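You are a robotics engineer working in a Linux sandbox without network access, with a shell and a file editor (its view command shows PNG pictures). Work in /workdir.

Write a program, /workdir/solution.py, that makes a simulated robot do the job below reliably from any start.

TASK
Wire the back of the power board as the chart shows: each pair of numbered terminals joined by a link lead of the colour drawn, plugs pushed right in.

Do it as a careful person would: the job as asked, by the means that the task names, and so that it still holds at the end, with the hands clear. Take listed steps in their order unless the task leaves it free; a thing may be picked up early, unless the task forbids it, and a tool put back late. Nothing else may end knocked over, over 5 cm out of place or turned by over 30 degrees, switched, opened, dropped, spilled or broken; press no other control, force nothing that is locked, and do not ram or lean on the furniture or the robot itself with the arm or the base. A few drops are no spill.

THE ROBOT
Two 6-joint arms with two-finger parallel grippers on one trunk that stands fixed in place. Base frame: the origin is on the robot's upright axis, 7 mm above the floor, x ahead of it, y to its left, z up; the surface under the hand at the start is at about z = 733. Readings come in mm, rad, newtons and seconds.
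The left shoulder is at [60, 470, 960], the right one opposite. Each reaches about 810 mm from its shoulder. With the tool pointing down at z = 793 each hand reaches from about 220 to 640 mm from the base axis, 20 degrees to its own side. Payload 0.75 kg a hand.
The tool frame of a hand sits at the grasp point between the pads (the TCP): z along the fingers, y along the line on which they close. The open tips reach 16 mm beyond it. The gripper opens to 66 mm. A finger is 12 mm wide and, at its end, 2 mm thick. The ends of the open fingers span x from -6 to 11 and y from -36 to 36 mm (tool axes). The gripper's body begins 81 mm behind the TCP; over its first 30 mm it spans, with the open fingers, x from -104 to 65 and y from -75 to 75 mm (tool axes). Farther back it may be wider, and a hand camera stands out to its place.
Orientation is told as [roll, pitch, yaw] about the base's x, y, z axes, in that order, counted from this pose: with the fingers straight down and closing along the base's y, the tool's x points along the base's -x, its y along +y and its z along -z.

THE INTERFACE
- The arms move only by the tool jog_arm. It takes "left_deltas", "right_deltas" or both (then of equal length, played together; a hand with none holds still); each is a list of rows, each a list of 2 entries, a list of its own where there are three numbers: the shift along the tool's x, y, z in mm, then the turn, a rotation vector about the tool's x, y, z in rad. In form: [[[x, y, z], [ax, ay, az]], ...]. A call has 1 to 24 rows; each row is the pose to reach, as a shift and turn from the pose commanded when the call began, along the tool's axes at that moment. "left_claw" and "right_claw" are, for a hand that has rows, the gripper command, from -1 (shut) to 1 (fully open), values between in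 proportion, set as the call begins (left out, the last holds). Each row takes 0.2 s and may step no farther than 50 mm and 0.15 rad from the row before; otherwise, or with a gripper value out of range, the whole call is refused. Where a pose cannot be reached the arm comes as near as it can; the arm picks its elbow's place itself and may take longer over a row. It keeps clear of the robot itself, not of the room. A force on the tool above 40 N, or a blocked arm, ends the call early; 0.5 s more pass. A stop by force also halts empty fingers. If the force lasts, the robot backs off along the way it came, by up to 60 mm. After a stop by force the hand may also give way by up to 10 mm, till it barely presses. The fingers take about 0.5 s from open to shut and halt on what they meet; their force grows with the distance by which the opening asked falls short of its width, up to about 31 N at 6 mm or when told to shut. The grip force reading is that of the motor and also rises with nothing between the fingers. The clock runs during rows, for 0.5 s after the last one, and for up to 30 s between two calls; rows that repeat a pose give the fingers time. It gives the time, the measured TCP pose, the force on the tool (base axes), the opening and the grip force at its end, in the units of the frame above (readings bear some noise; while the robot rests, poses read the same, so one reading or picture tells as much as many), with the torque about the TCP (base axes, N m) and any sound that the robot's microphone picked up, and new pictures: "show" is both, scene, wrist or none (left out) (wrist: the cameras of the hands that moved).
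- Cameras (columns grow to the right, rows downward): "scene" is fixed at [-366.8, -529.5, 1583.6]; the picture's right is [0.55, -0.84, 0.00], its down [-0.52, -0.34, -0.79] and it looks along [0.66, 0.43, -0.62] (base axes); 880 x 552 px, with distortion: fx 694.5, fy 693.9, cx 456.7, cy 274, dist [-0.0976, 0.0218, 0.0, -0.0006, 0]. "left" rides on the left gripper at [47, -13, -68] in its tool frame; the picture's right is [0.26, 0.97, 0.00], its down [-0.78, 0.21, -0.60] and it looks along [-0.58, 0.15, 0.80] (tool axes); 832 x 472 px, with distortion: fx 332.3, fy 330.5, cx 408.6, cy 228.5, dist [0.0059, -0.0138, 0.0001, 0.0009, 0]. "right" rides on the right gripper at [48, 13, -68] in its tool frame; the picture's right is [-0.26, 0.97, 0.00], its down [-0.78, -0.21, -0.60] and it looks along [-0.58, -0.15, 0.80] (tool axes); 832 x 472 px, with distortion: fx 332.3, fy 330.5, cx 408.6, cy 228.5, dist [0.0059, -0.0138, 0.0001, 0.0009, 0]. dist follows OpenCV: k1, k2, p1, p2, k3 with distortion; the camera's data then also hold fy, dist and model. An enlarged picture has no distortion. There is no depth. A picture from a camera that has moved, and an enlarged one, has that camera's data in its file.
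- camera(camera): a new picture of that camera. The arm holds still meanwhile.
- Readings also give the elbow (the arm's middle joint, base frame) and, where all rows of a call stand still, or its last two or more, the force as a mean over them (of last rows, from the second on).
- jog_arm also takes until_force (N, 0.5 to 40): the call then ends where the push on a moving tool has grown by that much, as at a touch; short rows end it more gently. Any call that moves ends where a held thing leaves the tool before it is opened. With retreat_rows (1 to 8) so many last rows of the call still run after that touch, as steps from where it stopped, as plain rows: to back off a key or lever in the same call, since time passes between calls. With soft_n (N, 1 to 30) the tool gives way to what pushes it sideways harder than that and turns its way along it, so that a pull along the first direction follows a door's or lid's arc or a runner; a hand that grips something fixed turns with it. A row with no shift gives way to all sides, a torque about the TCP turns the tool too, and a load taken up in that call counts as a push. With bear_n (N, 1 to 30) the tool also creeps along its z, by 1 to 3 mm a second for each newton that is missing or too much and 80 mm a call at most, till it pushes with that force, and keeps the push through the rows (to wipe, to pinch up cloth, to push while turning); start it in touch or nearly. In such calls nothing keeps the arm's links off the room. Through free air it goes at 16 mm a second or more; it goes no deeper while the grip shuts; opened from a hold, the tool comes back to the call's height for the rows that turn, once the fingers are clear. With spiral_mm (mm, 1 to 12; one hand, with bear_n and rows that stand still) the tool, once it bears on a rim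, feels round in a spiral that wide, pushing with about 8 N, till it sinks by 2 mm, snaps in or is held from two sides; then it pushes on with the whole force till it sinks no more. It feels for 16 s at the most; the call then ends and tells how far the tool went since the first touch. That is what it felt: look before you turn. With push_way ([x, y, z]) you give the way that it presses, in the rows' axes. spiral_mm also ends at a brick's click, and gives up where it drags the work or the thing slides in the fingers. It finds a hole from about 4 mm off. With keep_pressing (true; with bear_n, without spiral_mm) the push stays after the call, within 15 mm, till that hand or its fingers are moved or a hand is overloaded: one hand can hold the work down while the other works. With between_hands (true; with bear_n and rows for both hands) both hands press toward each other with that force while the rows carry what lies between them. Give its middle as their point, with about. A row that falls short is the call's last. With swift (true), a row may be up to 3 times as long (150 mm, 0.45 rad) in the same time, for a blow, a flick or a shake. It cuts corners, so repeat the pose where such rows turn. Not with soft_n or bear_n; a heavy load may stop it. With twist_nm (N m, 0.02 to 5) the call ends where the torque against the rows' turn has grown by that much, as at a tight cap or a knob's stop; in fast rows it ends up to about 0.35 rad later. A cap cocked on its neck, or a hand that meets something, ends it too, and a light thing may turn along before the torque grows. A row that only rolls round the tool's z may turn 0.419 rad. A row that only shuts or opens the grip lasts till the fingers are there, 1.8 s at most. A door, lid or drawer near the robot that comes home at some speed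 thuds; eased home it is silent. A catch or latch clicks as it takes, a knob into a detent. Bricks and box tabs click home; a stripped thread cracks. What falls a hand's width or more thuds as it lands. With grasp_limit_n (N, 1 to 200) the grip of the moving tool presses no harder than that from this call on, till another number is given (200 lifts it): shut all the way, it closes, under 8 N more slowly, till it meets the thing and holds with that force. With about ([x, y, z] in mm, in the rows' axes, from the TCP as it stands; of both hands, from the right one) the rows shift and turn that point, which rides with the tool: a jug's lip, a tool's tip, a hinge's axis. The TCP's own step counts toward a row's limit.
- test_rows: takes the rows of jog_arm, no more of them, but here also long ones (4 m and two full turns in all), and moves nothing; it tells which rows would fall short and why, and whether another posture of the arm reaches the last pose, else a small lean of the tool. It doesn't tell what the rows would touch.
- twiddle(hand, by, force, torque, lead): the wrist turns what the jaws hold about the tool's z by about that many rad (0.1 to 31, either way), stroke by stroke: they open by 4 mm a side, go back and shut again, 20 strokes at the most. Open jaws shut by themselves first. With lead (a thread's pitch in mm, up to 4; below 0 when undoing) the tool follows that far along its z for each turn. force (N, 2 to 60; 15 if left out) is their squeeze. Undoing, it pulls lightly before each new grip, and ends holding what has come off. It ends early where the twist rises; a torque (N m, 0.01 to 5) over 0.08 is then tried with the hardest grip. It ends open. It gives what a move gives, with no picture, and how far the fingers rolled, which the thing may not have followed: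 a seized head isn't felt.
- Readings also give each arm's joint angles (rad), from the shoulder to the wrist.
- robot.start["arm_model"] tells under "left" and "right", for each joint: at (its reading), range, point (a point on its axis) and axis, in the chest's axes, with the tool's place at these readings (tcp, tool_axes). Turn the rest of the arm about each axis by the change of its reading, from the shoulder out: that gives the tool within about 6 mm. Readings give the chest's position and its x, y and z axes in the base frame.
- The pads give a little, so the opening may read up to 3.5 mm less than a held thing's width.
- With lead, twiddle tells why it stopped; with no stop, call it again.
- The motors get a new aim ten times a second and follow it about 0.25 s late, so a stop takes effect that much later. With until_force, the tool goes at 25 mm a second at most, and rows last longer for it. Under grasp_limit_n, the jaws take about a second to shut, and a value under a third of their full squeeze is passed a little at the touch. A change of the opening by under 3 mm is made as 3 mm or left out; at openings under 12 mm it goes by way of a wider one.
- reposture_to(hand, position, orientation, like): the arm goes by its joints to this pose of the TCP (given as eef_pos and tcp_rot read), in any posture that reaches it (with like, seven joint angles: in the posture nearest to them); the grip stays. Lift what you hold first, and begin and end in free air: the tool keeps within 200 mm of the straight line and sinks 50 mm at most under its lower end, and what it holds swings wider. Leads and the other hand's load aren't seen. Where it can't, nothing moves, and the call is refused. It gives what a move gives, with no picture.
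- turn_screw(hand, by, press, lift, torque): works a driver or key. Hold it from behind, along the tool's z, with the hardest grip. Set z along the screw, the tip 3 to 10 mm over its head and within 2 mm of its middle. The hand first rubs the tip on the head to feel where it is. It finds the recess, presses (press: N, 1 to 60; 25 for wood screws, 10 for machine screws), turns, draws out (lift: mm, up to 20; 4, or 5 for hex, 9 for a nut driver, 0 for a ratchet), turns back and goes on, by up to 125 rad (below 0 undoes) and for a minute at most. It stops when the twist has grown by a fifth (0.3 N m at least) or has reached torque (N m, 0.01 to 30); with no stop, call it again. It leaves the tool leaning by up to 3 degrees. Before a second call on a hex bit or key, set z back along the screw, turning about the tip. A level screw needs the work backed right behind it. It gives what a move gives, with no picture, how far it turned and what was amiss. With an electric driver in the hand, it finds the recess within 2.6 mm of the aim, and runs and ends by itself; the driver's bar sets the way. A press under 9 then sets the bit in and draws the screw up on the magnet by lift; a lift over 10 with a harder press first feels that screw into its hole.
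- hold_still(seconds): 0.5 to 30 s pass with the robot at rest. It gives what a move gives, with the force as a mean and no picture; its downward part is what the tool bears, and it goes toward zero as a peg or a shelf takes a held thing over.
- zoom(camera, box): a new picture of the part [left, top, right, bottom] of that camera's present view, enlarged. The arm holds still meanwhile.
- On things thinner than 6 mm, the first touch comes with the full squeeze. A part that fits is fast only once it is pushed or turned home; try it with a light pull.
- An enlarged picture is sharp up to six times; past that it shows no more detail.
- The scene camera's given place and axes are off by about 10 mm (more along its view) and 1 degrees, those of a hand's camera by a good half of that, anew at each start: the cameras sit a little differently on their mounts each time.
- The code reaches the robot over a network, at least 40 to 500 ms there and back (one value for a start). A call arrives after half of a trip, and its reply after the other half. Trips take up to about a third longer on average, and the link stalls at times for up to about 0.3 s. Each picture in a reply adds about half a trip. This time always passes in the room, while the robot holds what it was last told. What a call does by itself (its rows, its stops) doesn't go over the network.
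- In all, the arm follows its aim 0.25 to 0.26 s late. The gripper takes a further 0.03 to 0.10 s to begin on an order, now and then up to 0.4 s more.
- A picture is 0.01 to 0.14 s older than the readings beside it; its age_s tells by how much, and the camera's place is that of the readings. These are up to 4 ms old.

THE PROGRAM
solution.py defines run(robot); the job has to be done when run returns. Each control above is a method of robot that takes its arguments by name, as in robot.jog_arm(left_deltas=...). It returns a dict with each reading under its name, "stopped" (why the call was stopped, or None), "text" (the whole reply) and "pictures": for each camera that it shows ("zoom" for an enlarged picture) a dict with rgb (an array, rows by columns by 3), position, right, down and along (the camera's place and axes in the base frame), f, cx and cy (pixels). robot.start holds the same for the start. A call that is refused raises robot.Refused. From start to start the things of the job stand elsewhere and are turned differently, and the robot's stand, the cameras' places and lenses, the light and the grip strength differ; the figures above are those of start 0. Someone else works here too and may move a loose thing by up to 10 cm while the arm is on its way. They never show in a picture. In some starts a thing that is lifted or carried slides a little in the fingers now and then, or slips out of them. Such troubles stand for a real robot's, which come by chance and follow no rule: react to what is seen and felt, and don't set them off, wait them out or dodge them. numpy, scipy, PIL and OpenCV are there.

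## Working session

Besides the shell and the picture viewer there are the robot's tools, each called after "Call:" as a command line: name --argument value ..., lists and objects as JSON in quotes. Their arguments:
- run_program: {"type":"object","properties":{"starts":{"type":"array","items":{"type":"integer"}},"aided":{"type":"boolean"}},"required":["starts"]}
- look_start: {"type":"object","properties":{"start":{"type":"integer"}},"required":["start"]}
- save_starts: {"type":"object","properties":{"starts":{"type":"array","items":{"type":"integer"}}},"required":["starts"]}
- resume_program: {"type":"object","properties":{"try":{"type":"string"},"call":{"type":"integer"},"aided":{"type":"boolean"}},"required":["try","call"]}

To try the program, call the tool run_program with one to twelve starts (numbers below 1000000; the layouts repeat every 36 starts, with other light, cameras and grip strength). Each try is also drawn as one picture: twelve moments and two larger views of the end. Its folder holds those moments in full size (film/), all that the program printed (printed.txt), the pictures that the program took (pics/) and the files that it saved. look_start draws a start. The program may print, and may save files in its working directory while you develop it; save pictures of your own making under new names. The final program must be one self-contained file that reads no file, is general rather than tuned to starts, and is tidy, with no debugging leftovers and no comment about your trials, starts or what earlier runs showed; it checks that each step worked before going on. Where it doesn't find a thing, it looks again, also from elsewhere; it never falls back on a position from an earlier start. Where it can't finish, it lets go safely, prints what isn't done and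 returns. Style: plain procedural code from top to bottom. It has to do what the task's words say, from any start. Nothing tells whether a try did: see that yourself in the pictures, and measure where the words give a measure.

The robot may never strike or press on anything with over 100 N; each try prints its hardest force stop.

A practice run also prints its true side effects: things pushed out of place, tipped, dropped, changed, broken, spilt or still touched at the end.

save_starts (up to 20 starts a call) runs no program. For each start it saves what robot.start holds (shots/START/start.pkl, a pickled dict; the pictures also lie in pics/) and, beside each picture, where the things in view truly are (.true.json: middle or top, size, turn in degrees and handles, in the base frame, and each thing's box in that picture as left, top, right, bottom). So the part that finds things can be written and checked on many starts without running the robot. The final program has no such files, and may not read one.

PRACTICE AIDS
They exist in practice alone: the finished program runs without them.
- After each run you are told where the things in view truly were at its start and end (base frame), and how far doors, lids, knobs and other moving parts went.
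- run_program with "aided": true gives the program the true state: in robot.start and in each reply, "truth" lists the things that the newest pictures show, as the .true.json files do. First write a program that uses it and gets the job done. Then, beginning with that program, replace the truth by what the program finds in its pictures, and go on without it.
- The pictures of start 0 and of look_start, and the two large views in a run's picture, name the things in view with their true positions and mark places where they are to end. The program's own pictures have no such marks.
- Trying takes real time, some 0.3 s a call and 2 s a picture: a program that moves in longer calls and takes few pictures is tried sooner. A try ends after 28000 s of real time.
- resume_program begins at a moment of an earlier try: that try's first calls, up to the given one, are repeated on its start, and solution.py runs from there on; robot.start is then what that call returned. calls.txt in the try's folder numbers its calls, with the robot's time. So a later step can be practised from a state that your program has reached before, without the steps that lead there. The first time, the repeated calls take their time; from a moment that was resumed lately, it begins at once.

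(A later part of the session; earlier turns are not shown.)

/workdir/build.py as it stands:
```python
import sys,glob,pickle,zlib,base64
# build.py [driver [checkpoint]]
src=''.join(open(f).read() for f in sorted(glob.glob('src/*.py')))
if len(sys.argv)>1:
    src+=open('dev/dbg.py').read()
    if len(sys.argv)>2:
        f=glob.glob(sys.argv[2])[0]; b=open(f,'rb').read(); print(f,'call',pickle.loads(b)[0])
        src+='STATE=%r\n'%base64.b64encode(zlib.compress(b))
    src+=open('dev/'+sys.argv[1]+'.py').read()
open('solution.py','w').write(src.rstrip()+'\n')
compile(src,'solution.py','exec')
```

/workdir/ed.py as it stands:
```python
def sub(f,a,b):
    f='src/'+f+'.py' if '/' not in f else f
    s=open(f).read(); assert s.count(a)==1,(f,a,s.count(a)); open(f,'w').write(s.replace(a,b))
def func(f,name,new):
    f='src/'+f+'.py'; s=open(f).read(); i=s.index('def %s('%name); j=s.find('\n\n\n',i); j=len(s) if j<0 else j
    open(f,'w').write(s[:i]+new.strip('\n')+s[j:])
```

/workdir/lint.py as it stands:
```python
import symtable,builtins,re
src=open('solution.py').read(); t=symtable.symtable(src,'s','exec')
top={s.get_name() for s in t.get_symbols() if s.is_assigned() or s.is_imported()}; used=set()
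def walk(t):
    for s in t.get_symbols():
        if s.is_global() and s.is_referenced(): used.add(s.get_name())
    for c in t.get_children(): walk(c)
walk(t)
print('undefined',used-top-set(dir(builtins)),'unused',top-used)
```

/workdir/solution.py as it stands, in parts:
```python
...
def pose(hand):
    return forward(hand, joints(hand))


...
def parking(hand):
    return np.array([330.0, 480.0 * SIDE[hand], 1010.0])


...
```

View /workdir/tmp/m.png

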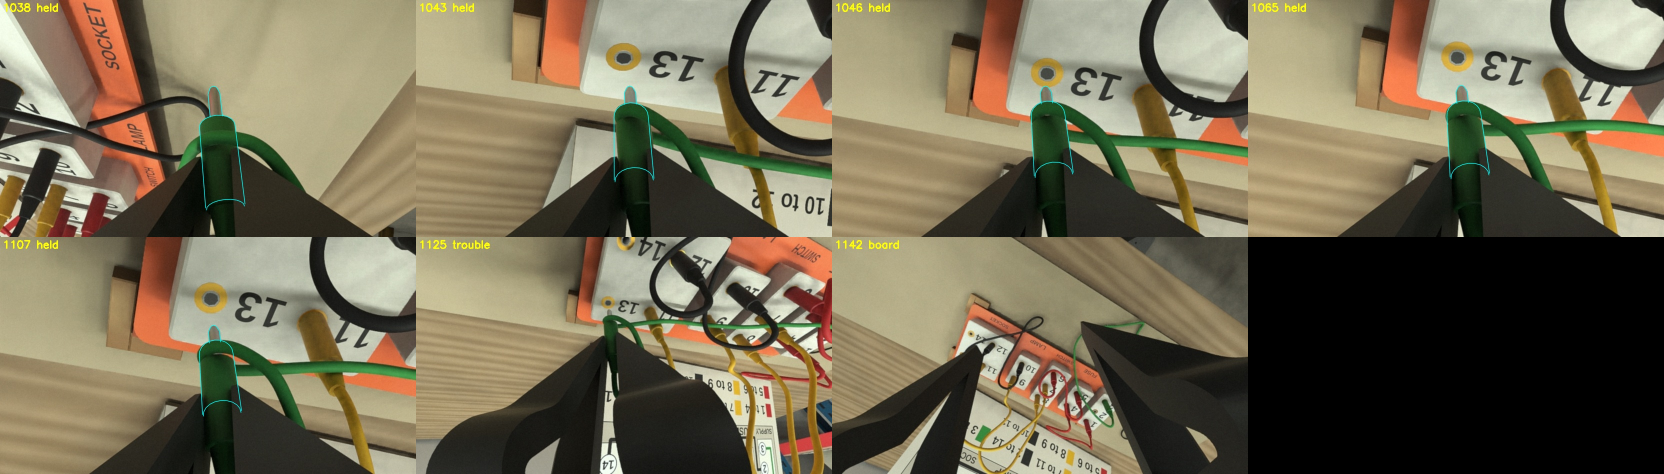

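```bash
cd /workdir && cat src/b_kin.py src/d_board.py src/i_chart.py
```

```text
# ---------------------------------------------------------------- geometry

def unit(v):
    return v / np.linalg.norm(v, axis=-1, keepdims=True)


def rot_x(a):
    c, s = np.cos(a), np.sin(a)
    return np.array([[1, 0, 0], [0, c, -s], [0, s, c]])


def rot_y(a):
    c, s = np.cos(a), np.sin(a)
    return np.array([[c, 0, s], [0, 1, 0], [-s, 0, c]])


def rot_z(a):
    c, s = np.cos(a), np.sin(a)
    return np.array([[c, -s, 0], [s, c, 0], [0, 0, 1]])


def from_rotvec(v):
    return cv2.Rodrigues(np.asarray(v, float))[0]


def to_rotvec(R):
    return Rotation.from_matrix(R).as_rotvec()


def heading(yaw):
    return np.array([np.cos(yaw), np.sin(yaw), 0.0])


def attitude(yaw, tilt=0.0, roll=0.0):
    """Tool axes with the fingers tilted from straight down toward the heading; the camera trails."""
    return rot_z(yaw) @ rot_y(-tilt) @ rot_x(roll) @ np.diag([-1.0, 1.0, -1.0])


def shoulder(hand):
    return np.array([60.0, 470.0 * SIDE[hand], 960.0]) + W.stand[hand]


def links(hand, q):
    """Joint axes, a point on each, and the tool's place and axes."""
    s, base = SIDE[hand], shoulder(hand)
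    waist = rot_z(-s * q[0])
    elbow = base + waist @ rot_y(q[1]) @ UPPER_ARM
    forearm = waist @ rot_y(q[1] + q[2] - np.pi / 2)
    wrist = elbow + FOREARM * forearm[:, 0]
    bent = forearm @ rot_x(-s * q[3]) @ rot_y(q[4])
    axes = np.array([-s * UP, waist[:, 1], waist[:, 1], -s * forearm[:, 0], bent[:, 1], -s * bent[:, 0]])
    points = np.array([base, base, elbow, wrist, wrist, wrist])
    return axes, points, wrist + HAND * bent[:, 0], bent @ rot_x(-s * q[5]) @ TOOL_AXES


def forward(hand, q):
    return links(hand, q)[2:]


def inverse(hand, p, R):
    """Joint angles for a tool pose, elbow up and wrist unflipped; None beyond reach."""
    s, upper = SIDE[hand], np.linalg.norm(UPPER_ARM)
    w = p - HAND * R[:, 2] - shoulder(hand)
    d = np.linalg.norm(w)
    if not 100 < d < upper + FOREARM - 0.5:
        return None
    azimuth, crank = np.arctan2(w[1], w[0]), np.arctan2(UPPER_ARM[0], UPPER_ARM[2])
    lift = (np.arctan2(np.hypot(w[0], w[1]), w[2]) - crank
            - np.arccos((upper ** 2 + d ** 2 - FOREARM ** 2) / (2 * upper * d)))
    bend = np.pi + crank - np.arccos((upper ** 2 + FOREARM ** 2 - d ** 2) / (2 * upper * FOREARM))
    M = (rot_z(azimuth) @ rot_y(lift + bend - np.pi / 2)).T @ R @ TOOL_AXES.T
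    return np.array([-s * azimuth, lift, bend, -s * np.arctan2(M[1, 0], -M[2, 0]),
                     np.arccos(np.clip(M[0, 0], -1, 1)), -s * np.arctan2(M[0, 1], M[0, 2])])


def joint_margin(hand, q):
    """How far the true joint angles q keep from the limits and from the stretched or straight-wrist postures."""
    if q is None:
        return -1.0
    q = q - W.offset[hand]
    return min((q - JOINT_LOW).min(), (JOINT_HIGH - q).min())


def jacobian(hand, q, point):
    axes, points = links(hand, q)[:2]
    return np.cross(axes, point - points).T


# ---------------------------------------------------------------- pictures

def as_view(picture):
    """An undistorted picture with its camera matrix and the camera's place as it is told."""
    K = np.array([[picture["f"], 0, picture["cx"]], [0, picture["f"], picture["cy"]], [0, 0, 1.0]])
    rgb = picture["rgb"]
    if picture.get("dist") is not None:
        lens = K.copy()
        lens[1, 1] = picture["fy"]
        rgb = cv2.undistort(rgb, lens, np.array(picture["dist"]), None, K)
    return SimpleNamespace(rgb=rgb, K=K, C=np.array(picture["position"], float), layers={}, floor=0,
                           R=np.stack([picture["right"], picture["down"], picture["along"]], 1))


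def camera_pose(hand, p, R, mount=None):
    mount = W.mount[hand] if mount is None else mount
    place, axes = W.camera[hand]
    return p + R @ (place + mount[:3]), R @ from_rotvec(mount[3:]) @ axes


def look(hand, box=None):
    """A picture from a hand's camera, with the camera's calibrated place."""
    if not W.at_rest:
        W.reading, W.at_rest = W.robot.hold_still(seconds=0.5), True
    box = (0, 0) + W.frame if box is None else box
    view = as_view(W.robot.zoom(camera=hand, box=[int(round(b)) for b in box])["pictures"]["zoom"])
    view.hand, view.motors, view.tool, view.width = hand, read_joints(hand), pose(hand), opening(hand)
    view.C, view.R = camera_pose(hand, *view.tool)
    return view


def project(view, points):
    p = (points - view.C) @ (view.R @ view.K.T)
    return p[..., :2] / np.maximum(p[..., 2:], 1e-3)


def rays(view, pixels):
    return np.concatenate([pixels, np.ones_like(pixels[..., :1])], -1) @ (view.R @ np.linalg.inv(view.K)).T


def on_level(view, pixels, z):
    d = rays(view, pixels)
    return view.C + d * (z - view.C[2]) / d[..., 2:]


def top_view(view, corner, shape, pitch, image=None):
    """The picture laid on the level of `corner`; columns run along x and rows along y."""
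    H = view.K @ view.R.T @ np.stack([[pitch, 0, 0], [0, pitch, 0], corner - view.C], 1)
    top = cv2.warpPerspective(view.rgb if image is None else image, H, shape[::-1],
                              flags=cv2.INTER_LINEAR | cv2.WARP_INVERSE_MAP)
    rows, columns = np.ogrid[:shape[0], :shape[1]]
    top[H[2, 0] * columns + H[2, 1] * rows + H[2, 2] <= 0] = 0
    return top


# ---------------------------------------------------------------- the board

def find_rings(view, corner, shape, pitch):
    """Middles of the brass rings on white, on the level of `corner`, the clearest first."""
    light = np.log(top_view(view, corner, shape, pitch).astype(np.float32) + 12)
    yellow = np.minimum(light[..., 0], light[..., 1] + 0.15) - light[..., 2]
    half = int(8.5 / pitch)
    x, y = np.meshgrid(*[np.arange(-half, half + 1) * pitch] * 2)
    radius, angle = np.hypot(x, y), np.arctan2(y, x)
    ring, around = (radius > 2.3) & (radius < 4.6), (radius > 5.8) & (radius < 7.8)
    quarters = []
    for k in range(4):
        sector = np.cos(angle - k * np.pi / 2) > 0.6
        a, b = ring & sector, around & sector
        quarters.append(cv2.filter2D(yellow, -1, (a / a.sum() - b / b.sum()).astype(np.float32)))
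    score, weakest = np.mean(quarters, 0), np.min(quarters, 0)
    white = cv2.filter2D(light.min(2), -1, (around / around.sum()).astype(np.float32)) > np.log(70)
    peak = (score == cv2.dilate(score, np.ones((half, half), np.uint8))) & (weakest > 0.05) & (weakest > 0.4 * score)
    v, u = np.nonzero((peak & white)[1:-1, 1:-1])
    order = np.argsort(-score[v + 1, u + 1])[:30]
    v, u = v[order] + 1, u[order] + 1
    middle = score[v, u]
    du = (score[v, u - 1] - score[v, u + 1]) / (2 * (score[v, u - 1] + score[v, u + 1] - 2 * middle) - 1e-9)
    dv = (score[v - 1, u] - score[v + 1, u]) / (2 * (score[v - 1, u] + score[v + 1, u] - 2 * middle) - 1e-9)
    return corner + pitch * np.stack([u + du, v + dv, 0 * du], 1)


def find_sockets(view):
    """Which sockets a picture shows, and at which pixels, with no knowledge of the board's place."""
    rings = find_rings(view, np.array([250.0, -350.0, W.top]), (1170, 670), 0.6)
    seen, model = rings[:, 0] + 1j * rings[:, 1], SOCKETS[:, 0] + 1j * SOCKETS[:, 1]
    i, j = np.nonzero(np.abs(np.abs(model[:, None] - model) - 85) < 45)
    best, expected = 4.0, None
    for a in range(len(seen)):
        for b in range(a):
            turn = (seen[a] - seen[b]) / (model[i] - model[j])
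            likely = (np.abs(np.abs(turn) - 1) < 0.25) & (np.abs(np.angle(turn)) < 0.5)
            if likely.any():
                guess = seen[a] + turn[likely, None] * (model - model[i[likely], None])
                score = np.exp(-(np.abs(guess[:, :, None] - seen).min(2) / 4) ** 2).sum(1)
                if score.max() > best:
                    best, expected = score.max(), guess[score.argmax()]
    if expected is None:
        return None
    for tolerance in (6, 6, 3, 1.5):
        gaps = np.abs(expected[:, None] - seen)
        ids = np.nonzero(gaps.min(1) < tolerance)[0]
        matched = rings[gaps.argmin(1)[ids]]
        H = cv2.findHomography(SOCKETS[ids], matched[:, :2], 0)[0] if len(ids) >= 7 else None
        if H is None:
            return None
        expected = cv2.perspectiveTransform(SOCKETS[None], H)[0] @ [1, 1j]
    return ids, project(view, matched)


def note_labels(view, ids, pixels):
    """Keep the number that is printed beside each of the sockets in a picture."""
    H, grey = cv2.findHomography(SOCKETS[ids], pixels)[0], view.rgb.mean(2, np.float32)
    for i in ids:
        y, x = np.mgrid[25 if i < 9 else 27.5:6.9:-0.5, 10:-10:-0.5]
        patch = sample(grey, cv2.perspectiveTransform(SOCKETS[i] + np.transpose([x, y]), H))
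        if np.isfinite(patch).all():
            W.labels[i].append(1 - patch / (np.percentile(patch, 80) + 1))


def from_board(points, board=None):
    """Base coordinates of points told in the board's nominal frame, whose z is zero on top of the blocks."""
    x, y, z, yaw, scale = W.board if board is None else board
    points = np.asarray(points, float)
    if points.shape[-1] == 2:
        points = np.concatenate([points, np.zeros_like(points[..., :1])], -1)
    return scale * points @ rot_z(yaw).T + [x, y, z]


def to_board(points):
    return (points - W.board[:3]) @ rot_z(W.board[3]) / W.board[4]


def locate_board():
    """A first rough place for the board, from the start's pictures or from a look along the table."""
    views = [as_view(picture) for picture in W.robot.start["pictures"].values()]
    posts = [(hand, np.array([x, SIDE[hand] * y, 1020.0]), tilt)
             for x, y, tilt in ((330, 90, -0.1), (260, 40, -0.1), (380, 150, 0.1)) for hand in HANDS]
    while True:
        middles = []
        for view in views:
            found = find_sockets(view)
            if found is not None:
                middles.append((on_level(view, found[1], W.top)[:, :2] - SOCKETS[found[0]]).mean(0))
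        if middles:
            W.board = np.r_[np.median(middles, 0), W.top, 0.0, 1.0]
            return
        if not posts:
            raise Trouble("the board was not found")
        hand, p, tilt = posts.pop(0)
        park(OTHER[hand])
        swing(hand, inverse(hand, p, attitude(0, tilt)))
        views = [look(hand)]


def park(hand):
    p, R = pose(hand)
    if np.linalg.norm(p - parking(hand)) > 30:
        swing(hand, inverse(hand, parking(hand), attitude(0)))


def parking(hand):
    return np.array([330.0, 480.0 * SIDE[hand], 1010.0])


def calibration_postures(hand, count, rng):
    """Well spread postures that show the board above the fingers, in a short order."""
    middle, found = W.board[:3], []
    for _ in range(40000):
        p = rng.uniform([230, middle[1] - 120, 860], [middle[0] + 10, middle[1] + 120, 1040]) + [0, 80 * SIDE[hand], 0]
        R = attitude(*rng.uniform([-1.3, -0.5, -0.4], [1.3, 0.6, 0.4]))
        C, axes = camera_pose(hand, p, R)
        x, y, depth = axes.T @ (middle - C)
        if not (170 < depth < 330 and abs(x) < 0.35 * depth and -0.5 * depth < y < -0.25 * depth):
            continue
        q = inverse(hand, p, R)
        if joint_margin(hand, q) > 0.12 and abs(q[3]) < 1.8 and (p + R @ [-104, 0, -111])[0] < middle[0] + 80:
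            found.append(q)
        if len(found) == 120:
            break
    found = np.array(found)
    chosen = [found[0]]
    while len(chosen) < count:
        gaps = np.linalg.norm((found[:, None] - chosen) * [2, 2, 2, 1, 1.5, 0.6], axis=2).min(1)
        chosen.append(found[gaps.argmax()])
    ordered = [joints(hand)]
    while chosen:
        ordered.append(chosen.pop(int(np.argmin([np.abs(q - ordered[-1]).max() for q in chosen]))))
    return ordered[1:]


def finger_hull(width, side, length=60.0):
    """Corners, in the tool's frame, of the wedge that ends a finger."""
    return np.array([(x, side * (width / 2 + y), FINGERTIP[2] - back) for back in (0, length)
                     for x in (-1.7 - 0.45 * back, 8.5 + 0.215 * back) for y in (0.075 * back, 1.7 + 0.44 * back)])


def fill_hull(image, pixels, value):
    cv2.fillConvexPoly(image, cv2.convexHull(np.round(np.clip(pixels, -9000, 9000) * 16).astype(np.int32)),
                       value, cv2.LINE_AA, 4)


def find_fingertips(hand, views):
    """Directions from a hand's camera to its open fingertips, which stay dark in all its pictures."""
    dark = -np.log(np.max([view.rgb.max(2) for view in views], 0).clip(70, 170).astype(np.float32))
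    own = SimpleNamespace(K=views[0].K)
    own.C, own.R = camera_pose(hand, np.zeros(3), np.eye(3))
    directions = []
    for side in (1, -1):
        tip = project(own, FINGERTIP + [0, 33 * side, 0])
        stencil = np.zeros((61, 61), np.uint8)
        fill_hull(stencil, project(own, finger_hull(66, side)) - tip + 30, 255)
        patch = cv2.getRectSubPix(dark, (161, 161), tuple(map(float, tip)))
        score = cv2.resize(cv2.matchTemplate(patch, stencil.astype(np.float32), cv2.TM_CCOEFF_NORMED),
                           None, fx=4, fy=4, interpolation=cv2.INTER_CUBIC)
        _, best, _, place = cv2.minMaxLoc(score)
        if best < 0.85:
            return None
        directions.append((tip + (np.array(place) - 1.5) / 4 - 50 - own.K[:2, 2]) / own.K[0, 0])
    return np.array(directions)


def fit_calibration():
    """The board's place and size, the arms' errors and the cameras' mounts that explain all sightings."""
    spread = np.tile(np.r_[[0.012] * 3, [0.05] * 3, [6.0] * 3, [0.02] * 3, [2.0] * 3], 2)
    tips = FINGERTIP + np.array([[0, 33, 0], [0, -33, 0]])

    def misses(x):
        places, parts, errors = from_board(SOCKETS, x[:5]), [], dict(zip(HANDS, x[5:].reshape(2, 15)))
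        for hand, directions in W.fingertips.items():
            if directions is not None:
                C, R = camera_pose(hand, np.zeros(3), np.eye(3), errors[hand][6:12])
                local = (tips - C) @ R
                parts.append((local[:, :2] - directions * local[:, 2:]).ravel() / 0.15)
        for hand, motors, ids, directions in W.sightings:
            own = errors[hand]
            C, R = camera_pose(hand, *forward(hand, motors + own[:6]), own[6:12])
            local = (places[ids] - C + W.stand[hand] - own[12:]) @ R
            miss = local[:, :2] - directions * local[:, 2:]
            common = miss.mean(0)
            parts.append(np.r_[common / 0.5, (miss - common).ravel() / 0.4])
        return np.concatenate(parts + [x[5:] / spread, [(x[4] - 0.97) / 0.05]])

    x = np.concatenate([W.board] + [np.r_[W.offset[hand], W.mount[hand], W.stand[hand]] for hand in HANDS])
    x = least_squares(misses, x, x_scale="jac", max_nfev=6).x
    x = least_squares(misses, x, x_scale="jac", loss="cauchy", f_scale=2.0, max_nfev=12).x
    misfit = np.median(np.abs(misses(x)))
    W.board, W.top = x[:5], x[2]
    for hand, own in zip(HANDS, x[5:].reshape(2, 15)):
        W.offset[hand], W.mount[hand], W.stand[hand] = own[:6], own[6:12], own[12:]
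    return misfit


def calibrate():
    locate_board()
    rng = np.random.default_rng(0)
    for hand in HANDS:
        park(OTHER[hand])
        views = []
        for count in (9, 5, 5):
            for q in calibration_postures(hand, count, rng):
                swing(hand, q, width=66)
                view = look(hand)
                views.append(view)
                found = find_sockets(view)
                if found is not None:
                    note_labels(view, *found)
                    W.sightings.append((hand, view.motors, found[0], (found[1] - view.K[:2, 2]) / view.K[0, 0]))
            sightings = sum(s[0] == hand for s in W.sightings)
            for _ in range(2 * (sightings >= 3)):
                W.fingertips[hand] = find_fingertips(hand, views)
                misfit = fit_calibration()
            if sightings >= 8 and misfit < 1 and W.fingertips[hand] is not None:
                break
        else:
            raise Trouble("the %s arm could not be calibrated" % hand)


def begin(robot):
    W.robot, W.reading, W.at_rest, W.top, W.sightings = robot, robot.start, True, 783.0, []
    W.offset, W.mount, W.stand = ({hand: np.zeros(n) for hand in HANDS} for n in (6, 6, 3))
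    W.fingertips, W.aim, W.strain, W.doubt, W.stock = {}, {}, {}, {}, {}
    W.labels = [[] for _ in SOCKETS]
    W.fitted = {}  # the colour of the plug in each socket that has one
    W.pressed, W.home, W.proud = set(), set(), set()  # sockets where it was pushed, and did or did not go right in
    W.engaged = False  # whether the fingers are at a plug whose pin may be in a socket
    W.mishaps, W.stagings, W.misses = 0, 0, dict.fromkeys(HANDS, 0)
    W.frame = robot.start["pictures"]["left"]["rgb"].shape[1::-1]
    W.camera, W.lens = {}, {}
    for hand in HANDS:
        view, (p, R) = as_view(robot.start["pictures"][hand]), read_pose(hand)
        W.camera[hand] = (R.T @ (view.C - p), Rotation.from_matrix(R.T @ view.R).as_matrix())
        W.lens[hand] = view.K
        forget_aim(hand)


# ---------------------------------------------------------------- the chart

def ink(rgb, size):
    """How dark or coloured each pixel is against the white around it, from 0 to 1."""
    least = cv2.GaussianBlur(rgb.astype(np.float32), (0, 0), 0.7).min(2) + 10
    return 1 - least / cv2.morphologyEx(least, cv2.MORPH_CLOSE, np.ones((size, size), np.uint8))


def glyph(patch):
    """A printed number, centred and brought to one size and strength."""
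    weights = np.float32(np.maximum(patch - 0.15 * patch.max(), 0) + 1e-6)
    places = np.indices(patch.shape).reshape(2, -1).T[:, ::-1]
    centre = np.average(places, 0, weights.ravel())
    spread = np.sqrt(np.average((places - centre) ** 2, 0, weights.ravel()))
    shape = cv2.remap(weights, np.float32(centre + spread * np.mgrid[-12:13, -12:13].T / 7), None, cv2.INTER_LINEAR)
    shape = cv2.GaussianBlur(shape, (0, 0), 0.7)
    return unit((shape - shape.mean()).ravel() + 1e-9)


def find_legend(view):
    """The homography from the legend's columns and rows to a picture; None unless all its swatches are seen."""
    sheet = np.mgrid[-420:420, -120:120].T @ [(0, -1, 0), (-0.45, 0, -0.89)]
    pixels = np.float32(project(view, from_board(LEGEND + sheet)))
    solid = cv2.morphologyEx(ink(cv2.remap(view.rgb, pixels, None, cv2.INTER_LINEAR), 41), cv2.MORPH_OPEN, disc(11))
    _, _, stats, middles = cv2.connectedComponentsWithStats(np.uint8(solid > 0.4))
    blobs = middles[(stats[:, cv2.CC_STAT_AREA] > 250) & (stats[:, cv2.CC_STAT_AREA] < 1400)]
    for first, below, last in itertools.permutations(blobs, 3):
        along, down = (last - first) / 3, below - first
        if np.linalg.norm(along - [100, 0]) > 40 or np.linalg.norm(down - [0, 38]) > 18:
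            continue
        gaps = np.linalg.norm((first + SWATCHES @ [along, down])[:, None] - blobs, axis=2)
        if gaps.min(1).max() < 25 and len(set(gaps.argmin(1))) == len(SWATCHES):
            return cv2.findHomography(SWATCHES, sample(pixels, blobs[None, gaps.argmin(1)]))[0]
    return None


def read_entry(view, pixels):
    """The colour and the two numbers of the legend's entry at a grid of pixels, from an enlarged picture."""
    points = view.C + 300 * rays(view, pixels)
    close = look_at(view.hand, points.mean((0, 1)), 55)
    entry = cv2.remap(close.rgb, np.float32(project(close, points)), None, cv2.INTER_LINEAR)
    red, green, blue = np.log(entry[24:40, :8].mean((0, 1)) + 12) - np.log(np.percentile(entry, 70, (0, 1)) + 12)
    colour = ("red" if red - green > 0.5 else "green" if green - red > 0.3 else
              "yellow" if green - blue > 0.4 else "black")
    text = ink(entry, 45)[:, 24:]
    columns = np.nonzero(text.max(0) >= 0.55 * text.max())[0]
    words = np.split(columns, np.sort(np.argsort(np.diff(columns))[-2:]) + 1)
    return colour, [glyph(text[:, word[0]:word[-1] + 1]) for word in (words[0], words[-1])]


def read_legend(view):
    """The links that the legend lists, and how well the least certain number matches that beside its terminal."""
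    H, entry = find_legend(view), np.mgrid[0:0.86:0.005, -0.4:0.4:0.0125].T
    if H is None:
        return [], 0
    colours, numbers = zip(*(read_entry(view, cv2.perspectiveTransform(at + entry, H)) for at in SWATCHES))
    match = np.transpose([np.vstack(numbers) @ glyph(np.median(patches, 0)) if patches else np.ones(len(SOCKETS))
                          for patches in W.labels])
    words, terminals = linear_sum_assignment(-match)
    return list(zip(colours, *(terminals.reshape(-1, 2).T + 1).tolist())), match[words, terminals].min()


def read_chart():
    """The chart's links in the order of work: short leads before long ones, and from the far side to the near."""
    def turn(link):
        ends = SOCKETS[np.array(link[1:]) - 1]
        return link[0] in LONG_COLOURS, np.linalg.norm(ends[0] - ends[1]) > 150, -ends[:, 0].sum()

    near = nearest_hand(W.board[:3])
    for hand in (near, OTHER[near]):
        take_turn(hand)
        for y, z, skew, tilt in ((80, 200, 0.3, 0.72), (-80, 200, 0.15, 0.72), (0, 250, 0.15, 0.55)):
            R = attitude(W.board[3] - skew * SIDE[hand], tilt)
            travel(hand, *lifted(hand, from_board([-50, y * SIDE[hand], z]), R, 0), level(100), width=66)
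            links, match = read_legend(look(hand))
            if match > 0.65:
                return sorted(links, key=turn)
    raise Trouble("the chart could not be read")
```

```bash
cd /workdir && python3 build.py && python3 lint.py; wc solution.py; grep -nE "truth|open\(|imwrite|pickle|DBG" solution.py; rm -rf tmp/src059; cp -r src tmp/src059
```

```text
undefined set() unused {'run'}
 1930 12977 93037 solution.py
```

```bash
cd /workdir && cat > /tmp/e1.py <<'EOF'
from ed import *
sub('d_board','''    p, R = pose(hand)
    if np.linalg.norm(p - parking(hand)) > 30:
        swing''','''    if np.linalg.norm(pose(hand)[0] - parking(hand)) > 30:
        swing''')
EOF
PYTHONPATH=. python3 /tmp/e1.py && python3 build.py && python3 lint.py && rm -rf tmp/src059 && cp -r src tmp/src059 && cp solution.py tmp/solution059.py
```

```text
undefined set() unused {'run'}
```

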